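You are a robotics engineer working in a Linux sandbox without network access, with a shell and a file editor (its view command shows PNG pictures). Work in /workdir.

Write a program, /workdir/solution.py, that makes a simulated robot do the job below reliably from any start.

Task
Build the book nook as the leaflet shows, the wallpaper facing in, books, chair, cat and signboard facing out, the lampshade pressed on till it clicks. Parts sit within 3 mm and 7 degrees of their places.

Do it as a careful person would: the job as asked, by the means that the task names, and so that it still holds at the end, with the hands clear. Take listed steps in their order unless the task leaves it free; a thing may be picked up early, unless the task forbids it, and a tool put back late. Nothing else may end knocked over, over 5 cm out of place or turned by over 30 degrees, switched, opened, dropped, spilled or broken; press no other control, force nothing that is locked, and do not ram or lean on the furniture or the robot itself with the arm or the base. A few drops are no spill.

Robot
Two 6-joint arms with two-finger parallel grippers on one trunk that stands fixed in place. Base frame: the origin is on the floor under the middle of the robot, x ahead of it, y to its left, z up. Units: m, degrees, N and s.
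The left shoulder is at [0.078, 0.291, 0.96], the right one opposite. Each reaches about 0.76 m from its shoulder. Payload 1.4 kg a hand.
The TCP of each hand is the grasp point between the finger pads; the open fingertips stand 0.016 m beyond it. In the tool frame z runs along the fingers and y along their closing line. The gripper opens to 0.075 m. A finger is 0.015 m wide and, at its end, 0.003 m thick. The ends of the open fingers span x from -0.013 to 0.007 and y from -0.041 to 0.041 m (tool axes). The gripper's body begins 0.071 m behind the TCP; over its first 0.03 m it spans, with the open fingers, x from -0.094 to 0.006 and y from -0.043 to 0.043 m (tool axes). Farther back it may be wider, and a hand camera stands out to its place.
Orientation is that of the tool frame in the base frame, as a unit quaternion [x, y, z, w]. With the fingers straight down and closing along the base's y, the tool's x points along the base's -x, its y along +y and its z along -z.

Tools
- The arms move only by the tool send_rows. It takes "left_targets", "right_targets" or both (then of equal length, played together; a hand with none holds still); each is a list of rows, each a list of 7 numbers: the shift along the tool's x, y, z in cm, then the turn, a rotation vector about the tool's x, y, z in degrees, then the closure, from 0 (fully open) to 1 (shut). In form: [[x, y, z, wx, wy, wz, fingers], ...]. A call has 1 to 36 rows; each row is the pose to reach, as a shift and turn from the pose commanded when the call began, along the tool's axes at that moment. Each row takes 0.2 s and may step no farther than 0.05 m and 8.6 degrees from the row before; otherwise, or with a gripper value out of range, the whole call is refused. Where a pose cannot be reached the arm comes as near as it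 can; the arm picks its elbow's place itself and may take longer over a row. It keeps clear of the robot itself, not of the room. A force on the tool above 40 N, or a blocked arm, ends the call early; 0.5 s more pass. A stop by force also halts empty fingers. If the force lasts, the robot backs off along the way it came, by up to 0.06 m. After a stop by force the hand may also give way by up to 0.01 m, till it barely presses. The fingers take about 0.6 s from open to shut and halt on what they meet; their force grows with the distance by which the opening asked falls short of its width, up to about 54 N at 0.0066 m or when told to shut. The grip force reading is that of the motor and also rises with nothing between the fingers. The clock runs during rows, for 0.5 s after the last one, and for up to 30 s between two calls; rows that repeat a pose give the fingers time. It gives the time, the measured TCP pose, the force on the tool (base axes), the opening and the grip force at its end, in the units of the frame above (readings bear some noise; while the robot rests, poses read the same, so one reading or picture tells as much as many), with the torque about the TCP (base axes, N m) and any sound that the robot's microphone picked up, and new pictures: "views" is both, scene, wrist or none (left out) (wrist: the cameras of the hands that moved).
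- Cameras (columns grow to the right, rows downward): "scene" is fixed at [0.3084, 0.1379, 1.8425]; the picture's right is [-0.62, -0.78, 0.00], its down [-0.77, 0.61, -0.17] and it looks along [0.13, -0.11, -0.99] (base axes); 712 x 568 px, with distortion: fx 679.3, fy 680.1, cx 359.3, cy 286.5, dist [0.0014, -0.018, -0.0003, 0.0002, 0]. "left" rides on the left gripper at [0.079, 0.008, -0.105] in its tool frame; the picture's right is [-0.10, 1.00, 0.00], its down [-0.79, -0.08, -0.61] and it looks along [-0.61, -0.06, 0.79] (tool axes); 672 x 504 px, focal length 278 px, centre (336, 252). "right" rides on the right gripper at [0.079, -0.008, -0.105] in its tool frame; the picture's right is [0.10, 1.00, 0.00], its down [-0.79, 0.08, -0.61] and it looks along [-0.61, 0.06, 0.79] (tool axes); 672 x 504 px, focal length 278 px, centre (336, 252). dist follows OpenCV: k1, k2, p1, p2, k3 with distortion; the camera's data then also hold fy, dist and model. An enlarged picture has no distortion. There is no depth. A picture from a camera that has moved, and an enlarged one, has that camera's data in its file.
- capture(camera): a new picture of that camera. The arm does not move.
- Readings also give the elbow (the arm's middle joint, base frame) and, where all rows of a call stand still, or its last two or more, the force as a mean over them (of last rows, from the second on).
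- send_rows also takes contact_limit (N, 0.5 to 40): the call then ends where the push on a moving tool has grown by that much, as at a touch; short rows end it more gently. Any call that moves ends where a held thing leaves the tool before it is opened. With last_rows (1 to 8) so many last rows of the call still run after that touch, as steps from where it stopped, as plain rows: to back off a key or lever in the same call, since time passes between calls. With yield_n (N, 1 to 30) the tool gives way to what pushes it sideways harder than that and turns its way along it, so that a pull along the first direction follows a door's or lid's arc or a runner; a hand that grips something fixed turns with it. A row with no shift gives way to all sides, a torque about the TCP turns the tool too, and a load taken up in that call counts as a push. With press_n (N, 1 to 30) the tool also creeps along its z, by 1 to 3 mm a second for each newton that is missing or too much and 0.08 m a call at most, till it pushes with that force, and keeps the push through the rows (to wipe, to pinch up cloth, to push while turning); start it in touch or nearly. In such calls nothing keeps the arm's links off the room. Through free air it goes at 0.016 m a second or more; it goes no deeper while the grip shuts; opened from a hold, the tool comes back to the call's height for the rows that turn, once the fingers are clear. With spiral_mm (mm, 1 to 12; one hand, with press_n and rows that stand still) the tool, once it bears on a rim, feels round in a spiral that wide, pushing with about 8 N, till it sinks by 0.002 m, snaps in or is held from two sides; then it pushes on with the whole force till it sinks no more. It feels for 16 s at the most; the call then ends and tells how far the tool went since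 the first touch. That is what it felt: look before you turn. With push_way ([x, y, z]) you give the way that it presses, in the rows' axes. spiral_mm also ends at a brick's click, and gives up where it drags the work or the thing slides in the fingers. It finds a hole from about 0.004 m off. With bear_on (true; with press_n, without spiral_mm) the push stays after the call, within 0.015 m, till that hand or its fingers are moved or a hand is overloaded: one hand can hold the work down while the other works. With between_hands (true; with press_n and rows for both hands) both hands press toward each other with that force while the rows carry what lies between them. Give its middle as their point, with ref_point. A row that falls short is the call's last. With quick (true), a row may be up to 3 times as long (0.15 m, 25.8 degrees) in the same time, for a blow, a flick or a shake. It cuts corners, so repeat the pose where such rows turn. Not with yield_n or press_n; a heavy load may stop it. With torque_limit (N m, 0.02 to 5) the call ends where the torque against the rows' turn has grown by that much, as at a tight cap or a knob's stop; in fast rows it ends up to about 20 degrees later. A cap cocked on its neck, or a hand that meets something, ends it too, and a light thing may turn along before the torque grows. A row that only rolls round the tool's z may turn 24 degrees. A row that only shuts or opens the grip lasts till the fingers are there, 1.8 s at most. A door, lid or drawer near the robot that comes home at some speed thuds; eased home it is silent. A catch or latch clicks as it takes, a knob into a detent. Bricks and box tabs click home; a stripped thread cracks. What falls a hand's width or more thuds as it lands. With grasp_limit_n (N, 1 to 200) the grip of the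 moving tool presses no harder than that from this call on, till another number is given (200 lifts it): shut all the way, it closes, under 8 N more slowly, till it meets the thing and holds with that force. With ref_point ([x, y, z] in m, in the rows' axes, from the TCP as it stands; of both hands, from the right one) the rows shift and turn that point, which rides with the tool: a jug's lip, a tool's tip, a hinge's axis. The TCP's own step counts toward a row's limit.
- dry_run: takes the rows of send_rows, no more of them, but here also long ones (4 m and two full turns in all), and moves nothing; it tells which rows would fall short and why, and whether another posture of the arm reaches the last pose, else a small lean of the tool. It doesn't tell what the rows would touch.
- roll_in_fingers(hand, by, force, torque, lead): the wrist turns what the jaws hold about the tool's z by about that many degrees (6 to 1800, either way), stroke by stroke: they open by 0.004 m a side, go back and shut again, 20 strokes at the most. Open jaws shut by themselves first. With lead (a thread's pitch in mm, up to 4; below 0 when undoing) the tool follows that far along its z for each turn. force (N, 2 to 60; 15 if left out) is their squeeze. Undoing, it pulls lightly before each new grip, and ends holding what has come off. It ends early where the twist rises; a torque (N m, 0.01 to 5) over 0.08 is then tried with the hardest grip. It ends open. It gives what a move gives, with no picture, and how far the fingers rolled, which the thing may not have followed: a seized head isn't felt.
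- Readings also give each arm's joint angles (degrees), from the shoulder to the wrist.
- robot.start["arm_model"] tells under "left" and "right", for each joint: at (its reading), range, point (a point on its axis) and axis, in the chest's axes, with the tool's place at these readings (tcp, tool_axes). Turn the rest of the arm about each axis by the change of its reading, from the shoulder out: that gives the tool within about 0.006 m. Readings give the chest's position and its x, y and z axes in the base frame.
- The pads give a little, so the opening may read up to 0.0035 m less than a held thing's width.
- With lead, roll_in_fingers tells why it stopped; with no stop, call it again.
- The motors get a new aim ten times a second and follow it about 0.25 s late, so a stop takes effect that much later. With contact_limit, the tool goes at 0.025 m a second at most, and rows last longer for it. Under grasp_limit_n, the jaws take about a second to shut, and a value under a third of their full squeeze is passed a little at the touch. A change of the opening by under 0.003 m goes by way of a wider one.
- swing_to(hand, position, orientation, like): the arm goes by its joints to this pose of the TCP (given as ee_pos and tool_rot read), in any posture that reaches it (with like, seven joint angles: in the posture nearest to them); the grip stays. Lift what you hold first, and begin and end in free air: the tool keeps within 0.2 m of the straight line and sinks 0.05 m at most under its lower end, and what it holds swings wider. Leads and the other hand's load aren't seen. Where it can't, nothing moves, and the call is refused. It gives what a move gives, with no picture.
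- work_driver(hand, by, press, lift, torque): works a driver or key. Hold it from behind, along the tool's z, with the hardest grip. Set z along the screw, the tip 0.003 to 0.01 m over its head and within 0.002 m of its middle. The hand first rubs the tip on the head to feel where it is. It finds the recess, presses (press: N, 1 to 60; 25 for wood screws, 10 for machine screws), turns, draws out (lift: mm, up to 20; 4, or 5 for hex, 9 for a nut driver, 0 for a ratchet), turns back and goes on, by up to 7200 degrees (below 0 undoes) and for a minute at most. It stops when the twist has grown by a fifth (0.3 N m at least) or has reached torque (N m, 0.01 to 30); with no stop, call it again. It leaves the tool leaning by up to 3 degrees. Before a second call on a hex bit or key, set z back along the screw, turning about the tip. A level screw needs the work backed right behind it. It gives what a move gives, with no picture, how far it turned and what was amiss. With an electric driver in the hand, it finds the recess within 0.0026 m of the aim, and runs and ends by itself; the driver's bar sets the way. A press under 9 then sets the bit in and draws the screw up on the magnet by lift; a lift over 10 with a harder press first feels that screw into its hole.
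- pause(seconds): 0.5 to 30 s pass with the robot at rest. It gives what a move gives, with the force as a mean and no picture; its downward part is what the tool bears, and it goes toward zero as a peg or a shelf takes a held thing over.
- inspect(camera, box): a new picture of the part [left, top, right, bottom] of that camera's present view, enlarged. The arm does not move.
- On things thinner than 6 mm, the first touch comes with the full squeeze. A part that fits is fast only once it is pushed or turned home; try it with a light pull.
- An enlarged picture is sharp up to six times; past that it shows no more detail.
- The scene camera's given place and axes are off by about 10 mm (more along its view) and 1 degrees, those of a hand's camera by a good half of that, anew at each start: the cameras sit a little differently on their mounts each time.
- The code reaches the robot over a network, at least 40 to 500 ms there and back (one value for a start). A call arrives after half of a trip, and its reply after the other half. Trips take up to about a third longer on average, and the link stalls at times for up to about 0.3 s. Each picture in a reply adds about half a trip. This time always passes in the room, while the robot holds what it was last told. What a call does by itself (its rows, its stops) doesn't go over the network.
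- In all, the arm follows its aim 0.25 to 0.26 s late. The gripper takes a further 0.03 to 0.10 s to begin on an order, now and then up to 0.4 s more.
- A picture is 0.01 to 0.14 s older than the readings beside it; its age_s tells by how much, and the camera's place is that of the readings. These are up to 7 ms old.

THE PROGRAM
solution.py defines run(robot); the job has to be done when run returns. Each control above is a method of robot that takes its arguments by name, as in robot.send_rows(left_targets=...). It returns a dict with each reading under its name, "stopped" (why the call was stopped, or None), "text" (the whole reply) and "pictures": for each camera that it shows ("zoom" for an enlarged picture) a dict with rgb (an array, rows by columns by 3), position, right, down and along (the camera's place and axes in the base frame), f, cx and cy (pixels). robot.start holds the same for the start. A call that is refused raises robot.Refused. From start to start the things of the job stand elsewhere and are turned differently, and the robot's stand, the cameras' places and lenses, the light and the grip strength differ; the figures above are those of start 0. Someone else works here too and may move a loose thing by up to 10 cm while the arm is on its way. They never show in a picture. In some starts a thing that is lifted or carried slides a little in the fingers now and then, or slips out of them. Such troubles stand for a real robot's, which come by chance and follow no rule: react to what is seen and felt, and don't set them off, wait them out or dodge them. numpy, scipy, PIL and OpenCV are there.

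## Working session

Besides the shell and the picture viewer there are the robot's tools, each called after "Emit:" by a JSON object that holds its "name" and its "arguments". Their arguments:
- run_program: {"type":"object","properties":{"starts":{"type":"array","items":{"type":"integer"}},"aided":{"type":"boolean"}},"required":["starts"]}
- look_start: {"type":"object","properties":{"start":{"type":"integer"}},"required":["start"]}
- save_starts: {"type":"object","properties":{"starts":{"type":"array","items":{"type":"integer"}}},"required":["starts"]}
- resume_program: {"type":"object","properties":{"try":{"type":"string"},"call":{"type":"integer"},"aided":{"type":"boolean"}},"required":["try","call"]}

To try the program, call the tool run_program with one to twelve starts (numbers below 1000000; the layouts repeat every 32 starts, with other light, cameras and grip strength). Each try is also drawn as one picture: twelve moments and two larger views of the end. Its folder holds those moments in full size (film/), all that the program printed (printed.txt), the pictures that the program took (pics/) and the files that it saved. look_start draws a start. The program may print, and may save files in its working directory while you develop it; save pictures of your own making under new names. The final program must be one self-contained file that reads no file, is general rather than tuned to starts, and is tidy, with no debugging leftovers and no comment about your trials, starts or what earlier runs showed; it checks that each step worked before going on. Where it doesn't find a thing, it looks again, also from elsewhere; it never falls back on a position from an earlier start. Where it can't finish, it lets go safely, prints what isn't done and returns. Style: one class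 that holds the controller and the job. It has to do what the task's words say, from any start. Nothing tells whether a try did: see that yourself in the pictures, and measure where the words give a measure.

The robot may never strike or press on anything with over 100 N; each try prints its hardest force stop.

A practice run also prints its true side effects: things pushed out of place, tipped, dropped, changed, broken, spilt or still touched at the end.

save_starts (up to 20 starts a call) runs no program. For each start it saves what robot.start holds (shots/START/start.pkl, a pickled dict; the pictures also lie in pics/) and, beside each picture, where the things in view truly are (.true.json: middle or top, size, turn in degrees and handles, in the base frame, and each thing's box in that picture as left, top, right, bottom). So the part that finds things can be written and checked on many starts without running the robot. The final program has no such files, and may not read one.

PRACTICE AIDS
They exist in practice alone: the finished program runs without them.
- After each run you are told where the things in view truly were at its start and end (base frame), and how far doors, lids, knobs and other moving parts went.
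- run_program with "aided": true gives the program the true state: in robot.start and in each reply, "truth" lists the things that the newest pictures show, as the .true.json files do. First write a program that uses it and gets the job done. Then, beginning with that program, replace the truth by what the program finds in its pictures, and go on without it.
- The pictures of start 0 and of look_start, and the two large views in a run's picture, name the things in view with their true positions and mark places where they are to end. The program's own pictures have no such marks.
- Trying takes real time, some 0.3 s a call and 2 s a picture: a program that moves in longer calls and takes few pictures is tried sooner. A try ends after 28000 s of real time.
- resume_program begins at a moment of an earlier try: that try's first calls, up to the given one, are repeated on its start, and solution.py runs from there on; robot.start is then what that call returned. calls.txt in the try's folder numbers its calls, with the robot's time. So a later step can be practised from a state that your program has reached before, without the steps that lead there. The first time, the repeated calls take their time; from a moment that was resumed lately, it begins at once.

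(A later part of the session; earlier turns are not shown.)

```bash
cd /workdir && sed -n 1,420p src/job.py
```

```text
# ---------------------------------------------------------------- the job

SEARCH_ORDER = ["floor", "wall rack", "leaflet", "small rack", "back beam", "front beam", "armchair", "blue shelf",
                "green shelf", "red shelf", "table disc", "lampshade", "teapot", "footstool", "pot plant", "lamp stand",
                "table leg"]
MISTAKEN_TURNS = {"floor": 2, "wall rack": 2, "small rack": 2, "armchair": 4, "teapot": 12}
NEARBY = from_vectors(np.array(list(itertools.product((-4, -2, 0, 2, 4), (-4, -2, 0, 2, 4), (0,)))) * MM)
RISE, SLACK, MOST_TROUBLES = 28 * MM, 5 * MM, 6
SIDED = ("red shelf", "green shelf", "blue shelf", "armchair", "teapot")


class Trouble(Exception):
    """A step did not go as planned; perhaps a thing has to be searched for anew."""

    def __init__(self, text, lost=None):
        super().__init__(text)
        self.lost = lost


class BookNook:
    def __init__(self, robot):
        self.robot, self.belief, self.random = robot, Belief(), np.random.default_rng(0)
        self.arms = [Arm(robot, side, self.belief) for side in ("left", "right")]
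        self.scene = SceneCamera(robot, self.belief)
        self.things = {kind.name: Thing(kind, self.belief) for kind in kit()}
        self.floor, self.parts = self.things["floor"], list(self.things.values())[4:]
        self.rack, self.mat, self.unsure = self.things["wall rack"], None, set()
        self.site, self.home, self.berth, self.ready = None, None, None, False

    # ------------------------------------------------------------ seeing

    def bodies(self, without=()):
        return [thing.body for thing in self.things.values() if thing.known and thing not in without] + [ROBOT_STAND]

    def with_load(self, thing):
        return [thing] + [part for part in self.parts if part.parent is thing]

    def hands(self):
        return [body for arm in self.arms for body in arm.bodies]

    def picture(self, eye, points=None, rim=12):
        """A new view, enlarged to these points."""
        eye.lens.pose, low, high = eye.camera, np.zeros(2), eye.lens.size
        if points is not None:
            pixels = eye.lens.project(points)
            low, high = np.maximum(pixels.min(0) - rim, 0), np.minimum(pixels.max(0) + rim, eye.lens.size)
        half = np.clip(((high - low) / eye.lens.size).max(), 1 / 5, 1) * eye.lens.size / 2
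        middle = np.clip((low + high) / 2, half, eye.lens.size - half)
        picture = eye.inspect([int(v) for v in np.r_[middle - half, middle + half]])
        if eye.balance is None:
            eye.balance = mat_balance(picture["rgb"])
        return View(picture, eye.camera, eye.balance)

    def expected(self, eye, thing):
        """Derivative and covariance of a thing's pose as this camera sees it."""
        _, slope = self.belief.linear(lambda: inv(eye.camera) @ thing.pose, eye.eye_keys + thing.keys)
        return slope, self.belief.variance(slope) + np.diag(spread(0.1, 0.1, 0.05, 0.05) ** 2)

    def outline(self, eye, *things):
        """Points that a picture must take in to show these things wherever they may be."""
        points = []
        for thing in things:
            slack = 2.5 * np.sqrt(np.diag(self.expected(eye, thing)[1])[:3].max()) + 2 * MM
            middle = (thing.shape.low + thing.shape.high) / 2
            points.append(apply(thing.pose, thing.shape.corners + slack * np.sign(thing.shape.corners - middle)))
        return np.concatenate(points)

    def fit(self, eye, view, thing, more=np.zeros(6)):
        """Lays a thing onto a view, within what is known of its place and this much more."""
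        view.pose, group = eye.camera, self.with_load(thing)
        prior = self.expected(eye, thing)[1] + np.diag(np.square(more))
        bodies = [thing.body] + [one.body for one in group[1:] if one.seated]
        others = in_line(view.eye, bodies, self.bodies(group) + self.hands()) + [BACKDROP]
        fit = Fit(view, bodies, prior, others, [one.body for one in group[1:] if not one.seated])
        return fit.search(int(np.clip(3 * blur_of(view, bodies, prior), 6, 90)))

    def colour(self, view, thing, motion):
        """How well the colours in a view agree with a thing after this motion; at most 0.6."""
        group = self.with_load(thing)
        colours = Colours(view, in_line(view.eye, [thing.body], self.bodies(group) + self.hands()))
        return min(colours.scores([Body(one.shape, motion @ one.pose) for one in group], count=250)[0][0], 0.6)

    def accept(self, eye, view, thing, fit):
        self.belief.learn(self.expected(eye, thing)[0], *with_model_error(fit, view.eye, thing.body))

    def see(self, eye, view, thing, *wider, enough=0.6):
        """Finds a thing in a view and learns from it. If it is not where expected, the wider spreads are tried."""
        best, used = self.fit(eye, view, thing), np.zeros(6)
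        for more in wider:
            if best.support < 0.8:
                fit = self.fit(eye, view, thing, more)
                if fit.support > best.support + 0.08:
                    best, used = fit, more
        if best.count < 25 or best.support < enough and (
                best.support < 0.3 or best.support + self.colour(view, thing, best.motion) < 0.8):
            return False
        thing.loosen(used)
        self.accept(eye, view, thing, best)
        return True

    def bearing(self, eye, thing, at):
        """What the colours in a view tell of a thing's pose: its direction and, roughly, its turn."""
        sight, size = unit(apply(inv(at), eye.camera[:3, 3])), np.ptp(thing.shape.corners, axis=0).max()
        information = np.zeros((6, 6))
        information[:3, :3] = (np.eye(3) - np.outer(sight, sight)) / (2 * MM + 0.02 * size) ** 2
        information[5, 5] = 1 / (2 * RAD + 5 * MM / size) ** 2
        return information

    def assume(self, eye, thing, at):
        """Takes a thing to stand on the table where this camera seems to show it."""
        thing.put(None, at, spread(100, 0.3, 0.05, 30 if thing.kind.symmetry else 0.05))
        self.belief.learn(self.expected(eye, thing)[0], self.bearing(eye, thing, at), np.zeros(6))

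    def recognise(self, eye, view, thing, at):
        """How well a view shows a thing near this pose, in the best of the turns that look alike, and its pose there."""
        count, found = MISTAKEN_TURNS.get(thing.name, 1), []
        for k in range(count):
            self.assume(eye, thing, at @ turn(2, 2 * math.pi * k / count))
            fit = self.fit(eye, view, thing)
            there = fit.motion @ thing.pose
            place = view.on_level(view.project(there[:3, 3]), at[2, 3])
            merit = (fit.count > 25) * (fit.support + self.colour(view, thing, fit.motion))
            found.append((merit, upright(*place, yaw_of(there))))
        thing.local = None
        return max(found, key=lambda entry: entry[0])

    def find(self, thing, eye, view):
        """Searches a whole view for a loose thing by its colours, and makes sure of it in enlarged views."""
        thing.local, view.pose = None, eye.camera
        group = [Body(one.shape, np.eye(4) if one is thing else one.relative) for one in self.with_load(thing)]
        colours, tried = Colours(view, self.bodies() + self.hands()), []
        for score, at in colours.search(group, thing.kind.symmetry, self.mat)[:3]:
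            if score > 0.2 and not any(merit > 1.15 for merit, *_ in tried):
                self.assume(eye, thing, at)
                zoom = self.picture(eye, self.outline(eye, *self.with_load(thing)))
                tried.append((*self.recognise(eye, zoom, thing, at), zoom))
        merit, at, zoom = max(tried, key=lambda entry: entry[0], default=(0, None, None))
        if merit > 0.85:
            self.assume(eye, thing, at)
            self.see(eye, zoom, thing, enough=0.3)
            self.unsure |= {thing.name} & set(SIDED)
        return thing.known

    def survey(self):
        """Finds with the fixed camera all that it shows."""
        view = self.picture(self.scene)
        self.mat = outline_of_mat(view)
        for thing in self.things.values():
            thing.local = None
        for name, (rack, x, y) in RACKED.items():
            self.things[name].put(self.things[rack], shift(x * MM, y * MM), spread(0.4, 0.2, 0.5, 0.3))
        for name in SEARCH_ORDER:
            self.find(self.things[name], self.scene, view)

    def see_fingers(self, arm):
        """Finds where the hand's camera truly sits from the open fingers in its picture."""
        body = arm.bodies[0]
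        view = self.picture(arm, apply(body.pose, grid((-10, 10), (-55, 55), (-35, 28), pitch=200)))
        slope = self.belief.linear(lambda: inv(arm.camera) @ arm.pose, arm.eye_keys)[1]
        fit = Fit(view, [body], self.belief.variance(slope) + np.diag(spread(0.3, 0.3, 0.1, 0.1) ** 2)).search(60)
        if fit.support > 0.6:
            weaken = np.linalg.inv(np.eye(6) + fit.evidence @ np.diag(spread(0.5, 0.5, 1.5, 1.5) ** 2))
            self.belief.learn(slope, weaken @ fit.evidence, weaken @ (fit.evidence + fit.prior) @ fit.vector)
        return fit.support > 0.6

    def viewpoints(self, arm, middle, ground):
        """Poses near a point that the empty hand can take at ease, well above this height."""
        states = np.r_[middle[:2], ground, math.atan2(*(middle - arm.base)[1::-1]), 0] + self.random.uniform(
            (-0.3, -0.28, 0.04, -1.9, -0.3), (0.15, 0.28, 0.2, 1.9, 0.8), (6000, 5))
        poses = poses_of(states)
        _, joints, stretch = arm.solve(poses)
        poses = poses[(joints > 8 * RAD) & (stretch > 15 * MM) & (states[:, 0] > 0.25)][:900]
        return poses[Room(self.bodies(), ground).clearance(poses, self.hand_cloud(arm, OPEN)) > 0.025]

    def shown(self, arm, poses, points, room):
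        """For each pose of the hand and each point, whether the hand's camera would show it."""
        cameras = poses @ arm.mount
        x, y, z = np.einsum("nji,nkj->ink", cameras[:, :3, :3], points - cameras[:, None, :3, 3])
        shown = (np.abs(x) < 0.8 * z) & (y < -0.12 * z) & (y > -0.7 * z)
        i, k = np.nonzero(shown)
        shown[i, k] = room.in_sight(cameras[i, :3, 3], points[k])
        return shown

    def calibrate(self, arm):
        """Learns an arm's errors from views of the floor plate out of very different postures."""
        middle = self.floor.pose[:3, 3]
        poses = self.viewpoints(arm, middle, TABLE_Z + 0.14)
        poses = poses[self.shown(arm, poses, middle[None], Room(self.bodies([self.floor])))[:, 0]]
        distance = np.linalg.norm((poses @ arm.mount)[:, :3, 3] - middle, axis=1)
        poses = poses[distance < np.percentile(distance, 70)]
        q, chosen, fingers, views = arm.solve(poses)[0], [], False, 0
        for _ in range(5):
            apart = np.linalg.norm((q[:, None] - q[chosen]) * (3, 2, 1.5, 1.5, 1.5, 0.7), axis=2).min(1, initial=9)
            chosen.append(int(np.argmax(apart)))
        for k in sorted(chosen, key=lambda k: q[k, 5]):
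            self.travel(arm, poses[k], OPEN)
            view = self.picture(arm, self.outline(arm, self.floor) if views else None)
            fingers = fingers or self.see_fingers(arm)
            self.glimpse(arm, view, self.floor)
            views += self.see(arm, view, self.floor)
        return fingers and views >= 3

    def glimpse(self, eye, view, thing):
        """Learns from the colours alone where a view shows a thing, if that is only roughly known."""
        view.pose = eye.camera
        slope, covariance = self.expected(eye, thing)
        if blur_of(view, [thing.body], covariance) > 12:
            colours = Colours(view, self.hands())
            score, at = colours.align([Body(thing.shape, np.eye(4))], thing.pose, 2 * covariance, 1600, 9)
            information = self.bearing(eye, thing, at) + np.diag(spread(10, 10, 3, 3) ** -2.0)
            if score > 0.3:
                self.belief.learn(slope, information, information @ to_vector(inv(thing.pose) @ at))

    def examine(self, part):
        """Looks at a part from before or behind to tell which way it faces."""
        middle, room = apply(part.pose, (0, 0, part.shape.high[2] / 2)), Room(self.bodies([part]))
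        faces = apply(part.pose, [(0, part.shape.low[1], part.shape.high[2] / 2), (0, part.shape.high[1], part.shape.high[2] / 2)])
        options = []
        for arm in self.arms:
            poses = self.viewpoints(arm, middle, TABLE_Z + 0.03)
            sight = (poses @ arm.mount)[:, :3, 3] - middle
            facing = unit(sight) @ part.pose[:3, 1]
            shown = self.shown(arm, poses, faces, room)[np.arange(len(poses)), np.int32(facing > 0)]
            merit = shown * np.minimum(np.abs(facing), 0.6) / np.maximum(np.linalg.norm(sight, axis=1), 0.17)
            options += [(merit[k], arm, poses[k]) for k in np.argsort(-merit)[:1]]
        _, arm, target = max(options, key=lambda option: option[0])
        self.travel(arm, target, OPEN)
        view = self.picture(arm, self.outline(arm, part), 25)
        merit, at = self.recognise(arm, view, part, part.pose)
        if merit < 0.75:
            raise Trouble(f"the {part.name} is not where it was", part)
        self.assume(arm, part, at)
        self.see(arm, view, part, enough=0.3)
        if part.name.endswith("shelf") and not books_in_front(view, part.pose):
            self.assume(arm, part, part.pose @ turn(2, math.pi))
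            self.see(arm, view, part, enough=0.3)
        self.unsure.discard(part.name)

    def review(self):
        """Makes sure with the fixed camera that the loose things stand where they are believed to."""
        self.park(*self.arms)
        view = self.picture(self.scene)
        loose = [thing for thing in map(self.things.get, SEARCH_ORDER) if not isinstance(thing.parent, Arm) and not thing.seated]
        for thing in loose:
            if thing.known:
                group = self.with_load(thing)
                score, seen = Colours(view, self.bodies(group) + self.hands()).scores([one.body for one in group], NEARBY)
                if seen.mean() > 0.5 and score.max() < 0.22:
                    thing.local = None
        for thing in loose:
            if not thing.known:
                self.find(thing, self.scene, view)
        self.explore([thing for thing in loose if not thing.known], view)

    def explore(self, missing, view):
        """Searches with the hands' cameras, first where the fixed camera does not see."""
        if not missing:
            return
        spots = np.stack(np.meshgrid(np.arange(0.25, 0.8, 0.04), np.arange(-0.6, 0.75, 0.04), TABLE_Z + 0.01), -1).reshape(-1, 3)
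        room = Room(self.bodies())
        spots = spots[(inside(self.mat, spots) > -0.03) & room.in_sight(spots + UP, spots)]
        seen = view.inside(view.project(spots), 10) & (cast(view.eye, unit(spots - view.eye), self.bodies() + self.hands())[0] == np.inf)
        wanted = np.where(seen, 0.05, 1.0)
        options = [(arm, poses) for arm in self.arms
                   for poses in [self.viewpoints(arm, arm.base + (0.45, 0, 0), TABLE_Z + 0.12)[:150]]]
        shown = [self.shown(arm, poses, spots, room) & (np.linalg.norm(spots - poses[:, None, :3, 3], axis=2) < 0.38)
                 for arm, poses in options]
        for _ in range(8):
            side = int(np.argmax([(some @ wanted).max() for some in shown]))
            (arm, poses), k = options[side], np.argmax(shown[side] @ wanted)
            wanted[shown[side][k]] *= 0.02
            self.travel(arm, poses[k], OPEN)
            view = self.picture(arm)
            missing = [thing for thing in missing if not self.find(thing, arm, view)]
            if not missing:
                return

    def get_to_know(self):
        """Finds all things, and the errors of the arms and cameras."""
        for arm in self.arms:
            arm.swing(tool_pose(arm.base + (0.22, arm.base[1] / 3, 0.06), arm.base[1], 0.1))
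            arm.follow(paced(np.array([state_of(arm.pose, arm), arm.rest]), MARGINS[-1]), closure=0.0)
        for _ in range(3):
            self.survey()
            if self.floor.known:
                before = inv(self.scene.camera) @ self.floor.pose
                learnt = all([self.calibrate(arm) for arm in self.arms])
                self.park(*self.arms)
                view = self.picture(self.scene, self.outline(self.scene, self.floor))
                fit = self.fit(self.scene, view, self.floor, spread(3, 0, 0, 1))
                after = fit.motion @ self.floor.pose
                moved = view.project(apply(after, self.floor.shape.corners)) - view.project(
                    apply(self.scene.camera @ before, self.floor.shape.corners))
                if learnt and fit.support > 0.6 and np.abs(moved).max() < 5:
                    self.mat = outline_of_mat(self.picture(self.scene))
                    return self.review()
            for eye in self.arms + [self.scene]:
                eye.forget()
        raise Trouble("the floor plate cannot be seen well enough")

    # ------------------------------------------------------------ planning

    def seat(self, part):
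        """Where a part belongs: its place on the floor plate, shifted with the parts that carry it."""
        under = [self.things[name] for name in part.kind.on]
        shifts = [apply(one.relative @ inv(one.kind.seat), (*one.kind.seat[:2, 3], part.kind.seat[2, 3])) - one.kind.seat[:3, 3]
                  for one in under if one.seated]
        return self.floor.pose @ shift(*np.mean(shifts or [np.zeros(3)], 0)[:2]) @ part.kind.seat

    def nook(self, part, site):
        """The nook as it will stand at this site when a part's turn comes."""
        return [Body(self.floor.shape, site)] + [Body(one.shape, site @ (one.relative if one.seated else one.kind.seat))
                                                 for one in self.parts[:self.parts.index(part)]]

    def outlook(self, part, site):
        """All that will stand about when a part's turn comes."""
        return self.nook(part, site) + self.bodies([self.floor] + self.parts[:self.parts.index(part) + 1])

    def hold_costs(self, part, at, others, taking=True, reach=True):
        """For each arm and each hold, how hard it is to take the part at this pose or to put it there."""
        kind, tools = part.kind, at @ part.kind.holds
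        costs = np.tile(np.where(kind.square | taking, kind.costs / 2 + kind.skews * taking, np.inf), (2, 1))
        if reach:
            costs += [reach_costs(arm, tools, RISE) for arm in self.arms]
        some = np.isfinite(costs).any(0)
        gaps = np.minimum(kind.spans[some] + 2 * (SLACK if taking else SLACK - MM), OPEN)
        costs[:, some] += room_costs(self.arms[0], tools[some], gaps, Body(part.shape, at), others)[0]
        return costs

    def take_cost(self, part):
        return self.hold_costs(part, part.pose, self.bodies([part])).min()

    def transfer(self, part, at, others):
        """The cost, the arm and the hold of the best way to take a part from where it is to this pose."""
        kind = part.kind
        costs = self.hold_costs(part, part.pose, self.bodies([part]))
        costs += kind.by_family(self.hold_costs(part, at, others, False))[:, kind.families]
        side, k = np.unravel_index(np.argmin(costs), costs.shape)
        return costs[side, k], self.arms[side], k

    def reach_table(self, kind, places, some):
        """For each arm, each of these places of a part and some of its holds, the cost of reaching it."""
        costs = np.full((2, len(places), len(kind.holds)), np.inf, np.float32)
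        for first in range(0, len(places), 100):
            tools = places[first:first + 100, None] @ kind.holds[some]
            costs[:, first:first + 100, some] = [reach_costs(arm, tools, RISE) for arm in self.arms]
        return costs

    def lane(self, board, goal):
        """The floor plate or a rack at some places on its way to this pose."""
        return [Body(board.shape, blend(board.pose, goal, share)) for share in np.linspace(0, 1, 6)]

    def in_lane(self, site):
        """The things that are in the way if the floor plate is slid to this site."""
        outlines = [footprint(body) for body in self.lane(self.floor, site)]
        return [thing for thing in self.things.values() if thing is not self.floor and not thing.parent
                for outline in [footprint(thing.body)] if math.dist(outline.mean(0), site[:2, 3]) < 0.45
                and any(distance_between(outline, one) < margin * MM for one, margin in zip(outlines[1:], (5, 7, 7, 7, 14)))]

    def berths(self, homeward, others=()):
        """Poses to which the wall rack can be slid: any near ones, or those that still count as its own place."""
        rack, steps = self.rack, range(-36, 37, 12)
        if homeward:
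            berths = around(self.home, steps, steps, range(-21, 22, 7))
            berths = berths[np.linalg.norm(berths[:, :2, 3] - self.home[:2, 3], axis=1) < 39 * MM]
        else:
            berths = around(rack.pose, range(-120, 41, 20), range(-30, 260, 30), range(-75, 76, 15))
        room = Room(self.bodies(self.with_load(rack)) + list(others))
        least = min(4 * MM, room.clearance(rack.pose[None], rack.kind.cloud)[0])
        berths = berths[inside(self.mat, corners_at(berths, rack.shape)).min(1) > -10 * MM]
        ways = np.array([to_vector(inv(rack.pose) @ berth) for berth in berths])
        for share in np.linspace(1, 0, 8, endpoint=False):
            ways = ways[room.clearance(rack.pose @ from_vectors(share * ways), rack.kind.cloud) >= least]
        return rack.pose @ from_vectors(np.r_[np.zeros((1, 6)), ways])

    def choose_site(self):
        """Where to build, so that each part can be taken to its seat and few things have to be moved."""
        here, kind = self.floor.pose, self.floor.kind
        sites = around(upright(0, 0, here[2, 3], yaw_of(here)), range(380, 530, 20), range(-80, 190, 25),
                       (0, -12, 12, -28, 28, -45, 45, -65, 65, -90, 90))
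        sites = np.r_[[here], sites[inside(self.mat, corners_at(sites, kind.shape)).min(1) > 3 * MM]]
        slides = self.hold_costs(self.floor, here, self.bodies([self.floor]))[:, None] + self.reach_table(kind, sites, kind.coarse)
        totals = 3 + slides.min((0, 2)) + [np.linalg.norm(to_vector(inv(here) @ site) * (10, 10, 0, 0, 0, 2)) for site in sites]
        totals[0], berths = 0, [self.berths(homeward) for homeward in (False, True)]
        for count, part in enumerate(sorted(self.parts, key=lambda part: part.name not in RACKED)):
            kind = part.kind
            if count == len(RACKED):
                totals[1:] += [sum(DETOUR if thing in self.parts else np.inf for thing in self.in_lane(site))
                               if total < totals.min() + 30 else np.inf for site, total in zip(sites[1:], totals[1:])]
                sites, totals = sites[np.isfinite(totals)], totals[np.isfinite(totals)]
            if part.parent is self.rack:
                takes = self.reach_table(kind, berths[part.name == "clock wall"] @ part.relative, kind.coarse).min(1)
            else:
                takes = self.hold_costs(part, part.pose, self.bodies([part, self.floor] + self.with_load(self.rack)))
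            takes = np.minimum(kind.by_family(takes), np.inf if part.name in RACKED else DETOUR)
            puts = kind.by_family(self.reach_table(kind, sites @ kind.seat, kind.coarse)
                                  + self.hold_costs(part, here @ kind.seat, self.nook(part, here), False, False)[:, None])
            totals += np.minimum((takes[:, None] + puts).min((0, 2)), 10 * DETOUR)
        return sites[np.argmin(totals)]

    def choose_berth(self, first):
        """Where to slide the wall rack to, so that this wall can be had, and perhaps the next and the parts around."""
        rack, handle, walls = self.rack, self.things["clock wall"], self.with_load(self.rack)[1:]
        homeward = first is handle
        berths = self.berths(homeward, [] if self.ready else self.lane(self.floor, self.site))
        slides = (self.hold_costs(handle, handle.pose, self.bodies([handle]))[:, None]
                  + self.reach_table(handle.kind, berths @ handle.relative, handle.kind.costs < np.inf))
        costs = 4 + np.minimum(slides.min((0, 2)), 20 * DETOUR)
        costs += [np.linalg.norm(to_vector(inv(self.home) @ berth) * (10, 10, 0, 0, 0, 1.5)) for berth in berths]
        costs[0] = np.inf if homeward and is_off(rack.pose, self.home, 44, 26) else 0
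        for wall in [handle] if homeward else [wall for wall in walls if wall is not handle]:
            kind = wall.kind
            puts = kind.by_family(self.hold_costs(wall, self.site @ kind.seat, self.nook(wall, self.site), False))
            takes = kind.by_family(self.reach_table(kind, berths @ wall.relative, kind.coarse) + kind.costs / 2)
            costs += np.minimum((takes + puts[:, None]).min((0, 2)), 10 * DETOUR if wall is first else 2 * DETOUR)
        near = [part for part in self.parts[:self.parts.index(handle)] if not part.seated
                and math.dist(part.pose[:3, 3], rack.pose[:3, 3]) < 0.25]
```

```bash
cd /workdir && sed -n 421,807p src/job.py
```

```text
        def total(k):
            there = [Body(one.shape, berths[k] @ inv(rack.pose) @ one.pose, one.name) for one in [rack] + walls]
            bodies = {body.name: body for body in self.bodies() + there}
            return costs[k] + sum(min(self.hold_costs(part, bodies[part.name].pose, [
                body for body in bodies.values() if body.name != part.name]).min(), 8 * DETOUR) for part in near)

        order, tried = list(np.argsort(costs)), []
        while order and len(tried) < 7:
            tried.append(order[0])
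            order = [k for k in order if math.dist(berths[k][:3, 3], berths[tried[-1]][:3, 3]) > 45 * MM]
        return berths[min(tried, key=total)]

    def choose_spot(self, part, site):
        """A free place on the table to which a part can be taken now, and from there to its seat later."""
        kind, yaws = part.kind, np.arange(0, 360 / part.kind.symmetry, 30) if part.kind.symmetry else [0]
        spots = np.array([upright(x, y, TABLE_Z, yaw * RAD) for x in np.arange(0.28, 0.64, 0.03)
                          for y in np.arange(-0.5, 0.72, 0.03) for yaw in yaws])
        base = kind.cloud * (1, 1, 0)
        spots = spots[inside(self.mat, corners_at(spots, kind.shape)).min(1) > 12 * MM]
        free = Room(self.bodies([part]) + self.lane(self.floor, site) + self.lane(self.rack, self.home)).clearance(spots, base)
        spots, free = spots[free > 17 * MM], free[free > 17 * MM]
        now, later = self.bodies([part]), self.outlook(part, site)
        takes = kind.by_family(self.hold_costs(part, part.pose, now))
        puts = kind.by_family(self.hold_costs(part, site @ kind.seat, later, False))

        def total(first, second):
            return (takes[:, None] + first).min((0, 2)) + (puts[:, None] + second).min((0, 2))

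        table = kind.by_family(self.reach_table(kind, spots, kind.coarse))
        extra = 2 * np.linalg.norm(spots[:, :3, 3] - part.pose[:3, 3], axis=1) + 40 * (MARGINS[-1] - free)
        for one, arm in itertools.product(self.parts, self.arms):
            far = one.pose[:2, 3] - arm.base[:2]
            if one is not part and not one.parent and 0.56 < np.linalg.norm(far) < 0.72:
                along, across = ((one.pose[:2, 3] - spots[:, :2, 3]) @ np.c_[far, far[::-1] * (1, -1)] / np.linalg.norm(far)).T
                extra += 3 * ((along > 0) & (along < 0.19) & (np.abs(across) < 0.06 + kind.shape.high[0]))
        rough, best = total(table, table) + extra, (np.inf, None)
        for k in np.argsort(rough)[:40]:
            if rough[k] + 1 < best[0]:
                first, second = (kind.by_family(self.hold_costs(part, spots[k], others, False))[:, None] for others in (now, later))
                best = min(best, (total(first, second)[0] + extra[k], spots[k]), key=lambda entry: entry[0])
        return best

    # ------------------------------------------------------------ moving

    def hand_cloud(self, arm, gap):
        cloud = [finger_cloud(round(gap, 3)), palm_cloud(round(gap, 3))]
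        if arm.load:
            cloud.append(apply(arm.load.relative, arm.load.kind.cloud))
        return np.concatenate(cloud)

    def check(self, arm):
        if arm.load and arm.gap < max(arm.held_gap - 3 * MM, 1.5 * MM):
            part, arm.load = arm.load, None
            raise Trouble(f"the {part.name} left the hand", part)
        if arm.hitch:
            raise Trouble(f"the {arm.side} arm stopped: {arm.hitch}")

    def go(self, arm, target, step=0.012):
        arm.go(target, step)
        self.check(arm)

    def push(self, arm, thing, stations, point=(0, 0, 0), step=0.003):
        """Takes a held thing through poses, pressing down on each with a force at a point of the thing."""
        arm.push([(at @ inv(thing.relative), -force * UP) for at, force in stations], apply(thing.relative, point), step)
        self.check(arm)

    def travel(self, arm, target, gap=None):
        """Takes the hand and its load to a pose in free air; the other arm makes room."""
        self.park(*[other for other in self.arms if other is not arm])
        self.move(arm, state_of(target, arm), gap)

    def move(self, arm, goal, gap=None):
        if arm.adrift:
            arm.swing(arm.forward(arm.angles + arm.lag))
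        cloud = self.hand_cloud(arm, max(gap or 0, arm.gap))
        way = find_way(arm, Room(self.bodies([arm.load]), TABLE_Z), cloud, state_of(arm.pose, arm), goal)
        if way is None:
            raise Trouble(f"there is no free way for the {arm.side} hand")
        arm.follow(way, closure=None if gap is None else 1 - gap / OPEN)
        self.check(arm)

    def park(self, *arms):
        for arm in arms:
            if math.dist(arm.pose[:3, 3], arm.rest[:3]) > 0.06:
                self.move(arm, arm.rest)

    # ------------------------------------------------------------ handling

    def sight(self, arm, thing):
        """Finds a thing anew from close by, before it is taken."""
        view = self.picture(arm, self.outline(arm, thing), 40)
        if thing.parent:
            self.see(arm, view, thing.parent, spread(10, 0, 0, 4))
        if not self.see(arm, view, thing, spread(5, 0, 0, 4 * bool(thing.kind.symmetry))):
            raise Trouble(f"the {thing.name} is not where it was", thing)

    def look(self, arm, part):
        """Finds the part in the hand, the floor plate and what the part is to stand on, all in one view."""
        view = self.picture(arm, self.outline(arm, part), 90)
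        if not self.see(arm, view, self.floor, spread(4, 0, 0, 2), spread(20, 0, 0, 6)):
            raise Trouble("the floor plate is not where it was", self.floor)
        for name in part.kind.on:
            self.see(arm, view, self.things[name])
        part.loosen(spread(0.1, 0.1, 0.2, 0.1 * bool(part.kind.symmetry)))
        self.see(arm, view, part, spread(2.5, 2.5, 6, 3 * bool(part.kind.symmetry)))

    def rise(self, tool, thing):
        """How far the hand must go up from a pose in which it holds a thing for the fingers to clear it."""
        return max(apply(thing.pose, thing.shape.corners)[:, 2].max() - apply(tool, FINGER_END)[:, 2].min(), 0) + 13 * MM

    def take(self, arm, thing, k):
        """Grips a thing with one of its holds."""
        kind, grip, hold = thing.kind, thing.kind.grips[k], thing.kind.holds[k]
        planned, narrow = thing.pose @ hold, min(kind.spans[k] + 2 * SLACK, OPEN)
        free = room_costs(arm, planned[None], np.array([narrow]), thing.body, self.bodies([thing]))[1][0]
        self.travel(arm, shift(z=self.rise(planned, thing)) @ planned, min(narrow + np.clip(free - 4 * MM, 0, 8 * MM), OPEN))
        self.sight(arm, thing)
        if math.dist(planned[:3, 3], (thing.pose @ hold)[:3, 3]) > 8 * MM:
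            raise Trouble(f"the {thing.name} has moved")
        self.go(arm, thing.pose @ hold)
        self.see(arm, self.picture(arm, self.outline(arm, thing), 40), thing)
        if math.dist(arm.pose[:3, 3], (thing.pose @ hold)[:3, 3]) > 2 * MM:
            self.go(arm, thing.pose @ hold)
        if thing is self.floor:
            arm.push([(thing.pose @ hold, -2 * UP)], TIP, 0.003)
        arm.set_gap(0)
        if not max(grip.width - 5 * MM, 1.5 * MM) < arm.gap < grip.width + 4 * MM:
            arm.set_gap(narrow)
            self.go(arm, shift(z=self.rise(arm.pose, thing)) @ arm.pose)
            raise Trouble(f"the fingers missed the {thing.name}")
        arm.load, arm.held_gap, arm.snapped, thing.seated = thing, arm.gap, False, False
        thing.hand_over(arm)
        closing = turn(2, grip.heading * RAD)[:3, 1]
        closing, point = thing.relative[:3, :3] @ closing, apply(thing.relative, grip.point)
        square = from_vector(np.r_[0, 0, 0, math.asin(np.linalg.norm(np.cross(closing, (0, 1, 0)))) * unit(np.cross(closing, (0, 1, 0)))])
        thing.local = shift(point[0], 0, point[2]) @ square @ shift(*-point) @ thing.local
        thing.loosen(np.array([0.4 + abs(grip.skew) / 12, 0.8, 0.4, 15, 20, 15]) * MM, thing.relative[:3, :3].T)

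    def lift(self, arm, part):
        self.go(arm, shift(z=24 * MM) @ arm.pose)
        self.see(arm, self.picture(arm, self.outline(arm, part), 20), part, spread(2.5, 2.5, 6, 3 * bool(part.kind.symmetry)))

    def best_turn(self, arm, part, at):
        """Of the turns of the held part that look the same, the one that is easiest to put at this pose."""
        tools = at @ part.kind.turns @ inv(part.relative)
        gaps = np.full(len(tools), round(arm.gap + 2 * SLACK - MM, 3))
        room = room_costs(arm, tools, gaps, Body(part.shape, at), self.bodies([part]))[0]
        return part.kind.turns[np.argmin(np.minimum(room, 20) + reach_costs(arm, tools, RISE))]

    def let_go(self, arm, parent):
        """Opens the hand without a jolt and takes it up and clear."""
        thing, arm.load = arm.load, None
        thing.hand_over(parent)
        arm.set_gap(arm.gap + 2 * SLACK)
        self.go(arm, shift(z=self.rise(arm.pose, thing)) @ arm.pose)

    def set_down(self, arm, spot):
        """Stands the held part on the table."""
        part = arm.load
        tool = spot @ self.best_turn(arm, part, spot) @ inv(part.relative)
        self.travel(arm, shift(z=20 * MM) @ tool)
        self.push(arm, part, [(tool @ part.relative, 0), (tool @ part.relative, 1.5)], step=0.005)
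        arm.relax()
        self.let_go(arm, None)
        part.settle()
        self.sight(arm, part)

    def hindrance(self, part):
        """A loose part that had better be moved before this one is taken, if there is one."""
        near = [one for one in self.parts if one is not part and not one.parent
                and math.dist(one.pose[:3, 3], part.pose[:3, 3]) < 0.25]
        fixed = self.bodies([part] + near)
        costs = self.hold_costs(part, part.pose, fixed)
        some = np.isfinite(costs)
        extras = np.array([self.hold_costs(part, part.pose, fixed + [one.body])[some] - costs[some] for one in near])
        if extras.size:
            extras = extras[:, np.argmin(costs[some] + np.minimum(extras, 4).sum(0))]
            options = [(self.take_cost(one), k) for k, one in enumerate(near) if extras[k] > 4]
            return near[min(options)[1]] if options else None

    def bring_out(self, part, waiting=()):
        """Takes a part to a handy spot; or first one of the parts that hinder that."""
        other = self.take_cost(part) > DETOUR and self.hindrance(part)
        if other and other not in waiting:
            return self.bring_out(other, [*waiting, part])
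        self.stow(part, self.choose_spot(part, self.site)[1])

    def stow(self, part, spot):
        if spot is None:
            raise Trouble(f"the {part.name} is out of reach")
        _, arm, k = self.transfer(part, spot, self.bodies([part]))
        self.take(arm, part, k)
        self.lift(arm, part)
        self.set_down(arm, spot)

    def slide(self, board, handle, goal):
        """Slides the floor plate or a rack over the table, holding it by a handle that stands on it."""
        there = goal @ inv(board.pose) @ handle.pose
        costs = self.hold_costs(handle, handle.pose, self.bodies([handle]))
        costs += [reach_costs(arm, there @ handle.kind.holds, RISE) for arm in self.arms]
        side, k = np.unravel_index(np.argmin(costs), costs.shape)
        if costs[side, k] == np.inf:
            raise Trouble(f"the {board.name} is out of reach")
        arm, place, aim = self.arms[side], handle.relative, goal
        self.take(arm, handle, k)
        if handle is not board:
            board.put(arm, handle.relative @ inv(place), spread(2, 1, 1, 1))
        for _ in range(3):
            self.push(arm, board, [(board.pose, 1), (aim, 1)], step=0.006)
            arm.relax()
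            board.loosen(spread(3, 1, 1.5, 2))
            if not self.see(arm, self.picture(arm, self.outline(arm, board)), board, spread(20, 0, 0, 8)):
                break
            if not is_off(board.pose, goal, 5, 3):
                break
            aim = aim @ from_vector(np.clip(to_vector(inv(board.pose) @ goal), -spread(20, 0, 0, 8), spread(20, 0, 0, 8)))
        board.hand_over(None)
        self.let_go(arm, None if handle is board else board)
        board.settle()
        if handle is not board:
            handle.put(board, place, spread(0.4, 0.2, 1, 0.3))
        self.sight(arm, board)

    # ------------------------------------------------------------ mounting

    def line_up(self, arm, part, place, within):
        """Brings the held part to a pose just above its seat, coming down anew until it is close enough."""
        for attempt in range(3):
            if attempt:
                self.go(arm, shift(z=12 * MM) @ place() @ inv(part.relative))
            self.go(arm, place() @ inv(part.relative), 0.007)
            self.look(arm, part)
            if math.dist(part.pose[:2, 3], place()[:2, 3]) < within:
                return

    def height(self, part):
        return apply(inv(self.seat(part)), part.pose[:3, 3])[2]

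    def onto_pegs(self, arm, part, seat):
        """Lowers a part over its pegs."""
        self.line_up(arm, part, lambda: seat() @ shift(z=PEG * MM + 3 * MM), 1.3 * MM)
        self.push(arm, part, [(seat(), 0), (seat(), 3)])

    def into_slots(self, arm, part, seat):
        """Sets a plate down aslant just short of its slots, draws it across till it drops in, and rights it."""
        side = 1 if part.name.endswith("wall") else -1

        def at(across, height, slant, swing=0.0):
            return (seat() @ shift(0, side * across * MM, (height - TAB) * MM) @ turn(2, swing * RAD)
                    @ turn(0, -side * slant * RAD) @ shift(z=TAB * MM))

        self.line_up(arm, part, lambda: at(-1.6, TAB + 3, 6), 1.3 * MM)
        self.push(arm, part, [(at(-1.6, 7, 6), 0.5), (at(3, 6, 6), 1), (at(5, 5, 6, 2), 1), (at(6, 5, 6, -2), 1),
                              (at(4, 3, 3, 2), 1.5), (at(2, 1, 0, -1), 2), (at(0, 0, -0.5), 4), (at(0, 0, 0), 4)],
                  (0, 0, -TAB * MM), 1.2 * MM)

    def onto_tabs(self, arm, part, seat):
        """Draws the low end of a slanting beam over one wall's tab, and then the other end over the other's."""
        def at(along, height, slant):
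            return seat() @ shift((along - 75) * MM, 0, height * MM) @ turn(1, -slant * RAD) @ shift(75 * MM)

        self.line_up(arm, part, lambda: at(-2, 11, 3), 1.3 * MM)
        self.push(arm, part, [(at(-2, 6, 3), 0.5), (at(6, 3, 3), 1), (at(3, 2, 0), 1.5), (at(-8, 2, -1), 1.5),
                              (at(3, 0, 0), 3), (at(0, 0, 0), 4)], step=1.2 * MM)

    def click(self, arm, part):
        """Presses the lampshade harder and harder till it clicks."""
        seat = part.pose
        for force in (8, 12, 16, 20):
            if not arm.snapped:
                self.push(arm, part, [(seat, force)])
        arm.relax()

    def mount(self, arm, part):
        """Sets the held part into its seat and lets go of it."""
        turned = self.best_turn(arm, part, self.seat(part))
        over = shift(0, 13 * MM * part.name.endswith("wall"), part.kind.depth + 15 * MM)
        way = self.into_slots if part.name in RACKED else self.onto_tabs if part.name.endswith("beam") else self.onto_pegs
        if not (part.name == "lampshade" and arm.snapped):
            self.travel(arm, self.seat(part) @ over @ turned @ inv(part.relative))
            self.look(arm, part)
            for offset in (0, 0, 1.5, -1.5, 0, 3, -3):
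                aside = shift(*offset * MM * unit(arm.pose[:3, 0] * (1, 1, 0)))
                way(arm, part, lambda: aside @ self.seat(part) @ turned)
                arm.relax()
                self.floor.loosen(spread(0.4, 0, 0, 0.2))
                self.look(arm, part)
                if part.name == "lampshade" and self.height(part) < 3.7 * MM:
                    self.click(arm, part)
                if arm.snapped if part.name == "lampshade" else self.height(part) < 0.45 * part.kind.depth:
                    break
                self.go(arm, shift(z=12 * MM) @ arm.pose)
            else:
                raise Trouble(f"the {part.name} does not go into its seat")
        self.let_go(arm, self.floor)
        self.approve(arm, part)

    def approve(self, arm, part):
        """Checks that a part has stayed in its seat."""
        free = bool(part.kind.symmetry)
        turned = min(part.kind.turns, key=lambda T: abs(yaw_of(inv(part.pose) @ self.seat(part) @ T)))
        part.put(self.floor, inv(self.floor.pose) @ self.seat(part) @ turned, spread(0.5, 0.15, 0.5, 0.8 * free + 0.05))
        view = self.picture(arm, self.outline(arm, part), 90)
        self.see(arm, view, self.floor, spread(4, 0, 0, 2))
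        if not self.see(arm, view, part, spread(3, 3, 5, 5 * free), enough=0.5):
            raise Trouble(f"the {part.name} is not seen in its seat", part)
        miss = to_vector(inv(self.floor.pose @ part.kind.seat @ turned) @ part.pose)
        part.seated = np.linalg.norm(miss[:3]) < 2.5 * MM and np.linalg.norm(miss[3:5 + free]) < 5 * RAD

    # ------------------------------------------------------------ the order of work

    def prepare(self):
        """One step toward having the floor plate in easy reach and all parts where they can be had later."""
        if self.site is None:
            self.home = self.rack.pose
            self.site = self.choose_site()
            self.berth = self.choose_berth(self.things["window wall"])
        if is_off(self.rack.pose, self.berth, 10, 6):
            return self.slide(self.rack, self.things["clock wall"], self.berth)
        if is_off(self.floor.pose, self.site, 12, 6):
            options = [(*self.choose_spot(thing, self.site), thing) for thing in self.in_lane(self.site) if thing in self.parts]
            if not options:
                return self.slide(self.floor, self.floor, self.site)
            cost, spot, part = min(options, key=lambda option: option[0])
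            if cost == np.inf:
                raise Trouble("there is no room for the floor plate")
            return self.stow(part, spot)
        for part in self.parts:
            if not part.parent and self.hold_costs(part, part.pose, self.outlook(part, self.floor.pose)).min() > DETOUR:
                if self.take_cost(part) < DETOUR or self.hindrance(part):
                    return self.bring_out(part)
        self.ready = True

    def step(self):
        """Does the next thing that has to be done."""
        part = next(part for part in self.parts if not part.seated)
        if isinstance(part.parent, Arm):
            return self.mount(part.parent, part)
        if self.unsure:
            return self.examine(self.things[min(self.unsure)])
        if not self.ready:
            return self.prepare()
        self.site = self.floor.pose
        cost, arm, k = self.transfer(part, self.seat(part), self.bodies([part]))
        astray = part.name == "clock wall" and is_off(self.rack.pose, self.home, 44, 26)
        if part.parent is self.rack and (astray or cost > 2 * DETOUR):
            berth = self.choose_berth(part)
            if astray or is_off(self.rack.pose, berth, 10, 6):
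                return self.slide(self.rack, self.things["clock wall"], berth)
        if cost > DETOUR + 2 and not part.parent:
            if self.take_cost(part) > DETOUR and self.hindrance(part):
                return self.bring_out(part)
            detour, spot = self.choose_spot(part, self.site)
            if detour + 3 < cost:
                return self.stow(part, spot)
        if cost == np.inf:
            raise Trouble(f"the {part.name} is out of reach")
        self.take(arm, part, k)
        self.lift(arm, part)
        self.mount(arm, part)

    def recover(self, lost):
        """Backs off after a trouble and finds out how things stand."""
        if lost:
            lost.parent, lost.local = None, None
        for arm in self.arms:
            if math.dist(arm.pose[:3, 3], arm.rest[:3]) > 0.06:
                arm.go(shift(z=20 * MM) @ arm.pose)
        self.review()

    def build(self):
        self.get_to_know()
        troubles, lost = 0, []
        while not all(part.seated for part in self.parts):
            try:
                if lost:
                    self.recover(lost.pop())
                self.step()
            except (Trouble, self.robot.Refused) as trouble:
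                troubles, lost = troubles + 1, [getattr(trouble, "lost", None)]
                if troubles > MOST_TROUBLES:
                    raise
        self.park(*self.arms)


def run(robot):
    BookNook(robot).build()
```

```bash
cd /workdir && python3 tmp/sum.py 018 33 41; ls runs/ | tail -30; cat tmp/sum.py; cat tmp/l.sh; cat tmp/p.py; cat tmp/st.py; cat tmp/ed.py; cat tmp/new.py
```

```text
33 slide wall@62 | stow front | !back beam is not where it was c92 p49 | stow back | slide floor@112 | red she:6 | stow green | green s:5 | blue sh:4 | pot pla:3 | lamp st:3 | lampsha:3 | stow armchair | armchai:3 | footsto:3 | table l:4 | table d:3 | teapot:3 | railing:4 | cat:3 | !window wall is not where it was c419 p168 | EXC in transfer / in pose / in relative ValueError: matmul: Input operand 0 does not have enough dimensions (h | END t848 c422 p169 cpu215 ['wi
41 slide wall@64 | !wall rack is not where it was c78 p42 | slide wall@82 | !clock wall has moved c84 p45 | slide wall@87 | !wall rack is not where it was c98 p50 | slide wall@102 | !clock wall is not where it was c104 p53 | slide wall@107 | EXC in slide / in pose / in relative ValueError: matmul: Input operand 0 does not have enough dimensions (h | END t356 c107 p54 cpu137 ['red
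012_start33
012_start34
012_start35
012_start36
012_start37
012_start38
012_start39
012_start40
012_start41
012_start42
012_start43
013_start36
013_start37
014_start32
014_start36
015_start36
016_start32
016_start33
016_start38
016_start43
017_start32
017_start33
017_start38
017_start43
018_start32
018_start33
018_start36
018_start38
018_start41
018_start43
# compact summary of runs: python3 tmp/sum.py 018 [starts]
import sys,glob,re
for d in sorted(glob.glob(f'/workdir/runs/{sys.argv[1]}_start*')):
    n=d.split('start')[1]
    if sys.argv[2:] and n not in sys.argv[2:]: continue
    out=[]; L=open(d+'/log.txt').read().split('\n'); looks=0
    for i,l in enumerate(L):
        s=l.strip()
        if s.startswith('> mount'): looks=0
        if s.startswith('look'): looks+=1
        m=re.search(r' c(\d+)',s); c=m.group(1) if m else ''
        if s.startswith('APPROVE'):
            nm=re.match(r'APPROVE p\d+ (.*?) (True|False)',s); out.append(f'{nm.group(1)[:7]}:{looks}'+('' if nm.group(2)=='True' else ' NOT'+s[nm.end():]))
        elif s.startswith('!!'): out.append('!'+re.sub(r' t\d+','',s[11:]).replace('the ','').replace('; commanded pose is now measured one',''))
        elif s.startswith('> slide'): out.append('slide '+s.split()[2]+'@'+c)
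        elif s.startswith('> take'): last=s.split()[3]
        elif s.startswith('> set_down'): out.append('stow '+last)
        elif s.startswith('call') and 'heard' in s and 'snap' not in s: out.append('HEARD'+s[4:60])
        elif s.startswith('Traceback'):
            e=[x.strip() for x in L[i:] if x.strip()]; k=next((j for j,x in enumerate(e) if x.startswith('END')),len(e))
            if 'Trouble' not in e[k-1]: out.append('EXC '+' / '.join([x.split(', ')[-1] for x in e[:k] if x.startswith('File')][-3:])+' '+e[k-1][:70])
        elif s.startswith('END'): out.append(s[:30])
    print(n,' | '.join(out))
#!/bin/bash
# log lines around pictures: tmp/l.sh RUN START P1 P2
awk -v a=$3 -v b=$4 '{if(match($0,/(fit|look) p[0-9]+/)){split(substr($0,RSTART,RLENGTH),x," p");p=x[2]+0} if(p>=a&&p<=b)print}' /workdir/runs/$1_start$2/log.txt | sed 's/^ *//; s/  */ /g; s/\[ /[/g' | cut -c1-${5:-150}
# montage of overlay pictures: python3 tmp/p.py RUN 33/168 36/48 ...
import sys,cv2,numpy as np
run=sys.argv[1]; ims=[]
for a in sys.argv[2:]:
    s,n=a.split('/'); im=cv2.resize(cv2.imread(f'/workdir/runs/{run}_start{s}/p{int(n):03d}.jpg'),(560,420),interpolation=cv2.INTER_AREA); cv2.putText(im,a,(4,16),0,.55,(0,255,255),2); ims.append(im)
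c=3 if len(ims)>4 or len(ims)==3 else 2
while len(ims)%c: ims.append(0*ims[0])
cv2.imwrite('/workdir/tmp/a.png',np.vstack([np.hstack(ims[i:i+c]) for i in range(0,len(ims),c)]))
# load a saved state into a dry job
exec(open('/workdir/tmp/dry.py').read().split("if __name__")[0])
def state(f,n=0):
    job=Dry(Kin(n)); job.pics=0; job.line=[]
    S=pickle.load(open(f,'rb')); job.belief.blocks,job.belief.mean,job.belief.covariance=S['b']; par=dict(job.things,**{a.side:a for a in job.arms})
    for n,(p,l,s) in S['things'].items(): t=job.things[n]; t.parent=par.get(p); t.local=l; t.seated=s
    for a,d in zip(job.arms,S['arms']): vars(a).update(d); a.load=job.things.get(a.load); a.friction=a.friction*0; a.lag=a.lag*0
    job.scene.lens.given,job.scene.balance=S['scene']; vars(job).update(S['extra']); return job
def top(job,out='/workdir/tmp/a.png'):
    im=np.full((650,1200,3),255,np.uint8); P=lambda p:np.int32(np.c_[(0.7-p[:,1])*1000,(0.85-p[:,0])*1000])
    cv2.polylines(im,[P(job.mat)],True,(0,160,0))
    for t in job.things.values():
        if t.known: o=P(footprint(t.body)); cv2.polylines(im,[o],True,(0,0,0)); cv2.putText(im,t.name[:9],tuple(o.mean(0).astype(int)),0,.35,(0,0,200))
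    cv2.imwrite(out,im); return im
def sub(path,a,b,cnt=1):
    path='/workdir/'+path; s=open(path).read(); assert s.count(a)>=1,(path,a); open(path,'w').write(s.replace(a,b) if cnt==0 else s.replace(a,b,cnt))
def between(path,a,b,new):
    path='/workdir/'+path; s=open(path).read(); i=s.index(a); j=s.index(b,i) if b else len(s); open(path,'w').write(s[:i]+new+s[j:])
J,A,R,K,Y,V,B='src/job.py','src/arm.py','src/room.py','src/kit.py','src/eyes.py','src/vision.py','src/belief.py'
import sys,pickle,time,glob,json,os
for f in ['geom','vision','kit','belief','arm','room','eyes','job']: exec(compile(open(f'/workdir/src/{f}.py').read(),f'/workdir/src/{f}.py','exec'))
sys.path.insert(0,'/workdir/tmp'); from mont import mont
np.set_printoptions(precision=2,suppress=True,linewidth=170)
class Fake:
    def __init__(s,n): s.start=pickle.load(open(f'/workdir/shots/{n}/start.pkl','rb'))
class Scene:
    """offline robot with scene zooms from tiles"""
    def __init__(s,n,run='012'):
        s.D=D=pickle.load(open(f'/workdir/runs/{run}_start{n}/D.pkl','rb')); s.start=D['start']; s.truth=D['start']['truth']; s.calls=0
        W=D['whole']; h,w=W['rgb'].shape[:2]; s.big=np.zeros((4*h,4*w,3),np.uint8); base=View(W)
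        for b,p,_ in D['tiles']:
            v=View(p); xs,ys=np.meshgrid(np.arange(4*b[0],4*b[2]),np.arange(4*b[1],4*b[3]))
            px=v.project(base.eye+base.rays(np.stack([(xs+.5)/4-.5,(ys+.5)/4-.5],-1))).astype(np.float32)
            s.big[ys,xs]=cv2.remap(p['rgb'],px[...,0],px[...,1],cv2.INTER_LINEAR,borderMode=cv2.BORDER_REPLICATE)
    def inspect(s,camera,box):
        s.calls+=1; W=dict(s.D['whole']); h,w=W['rgb'].shape[:2]; k=w/(box[2]-box[0])
        if k>1.01:
            M=np.array([[4/k,0,4*box[0]+2/k-.5],[0,4/k,4*box[1]+2/k-.5]]); src=s.big if k>3 else cv2.GaussianBlur(s.big,(0,0),1.6/k)
            W.update(rgb=cv2.warpAffine(src,M,(w,h),flags=cv2.INTER_CUBIC|cv2.WARP_INVERSE_MAP,borderMode=cv2.BORDER_REPLICATE),f=W['f']*k,cx=(W['cx']-box[0])*k,cy=(W['cy']-box[1])*k)
        return {'pictures':{'zoom':W}}
```

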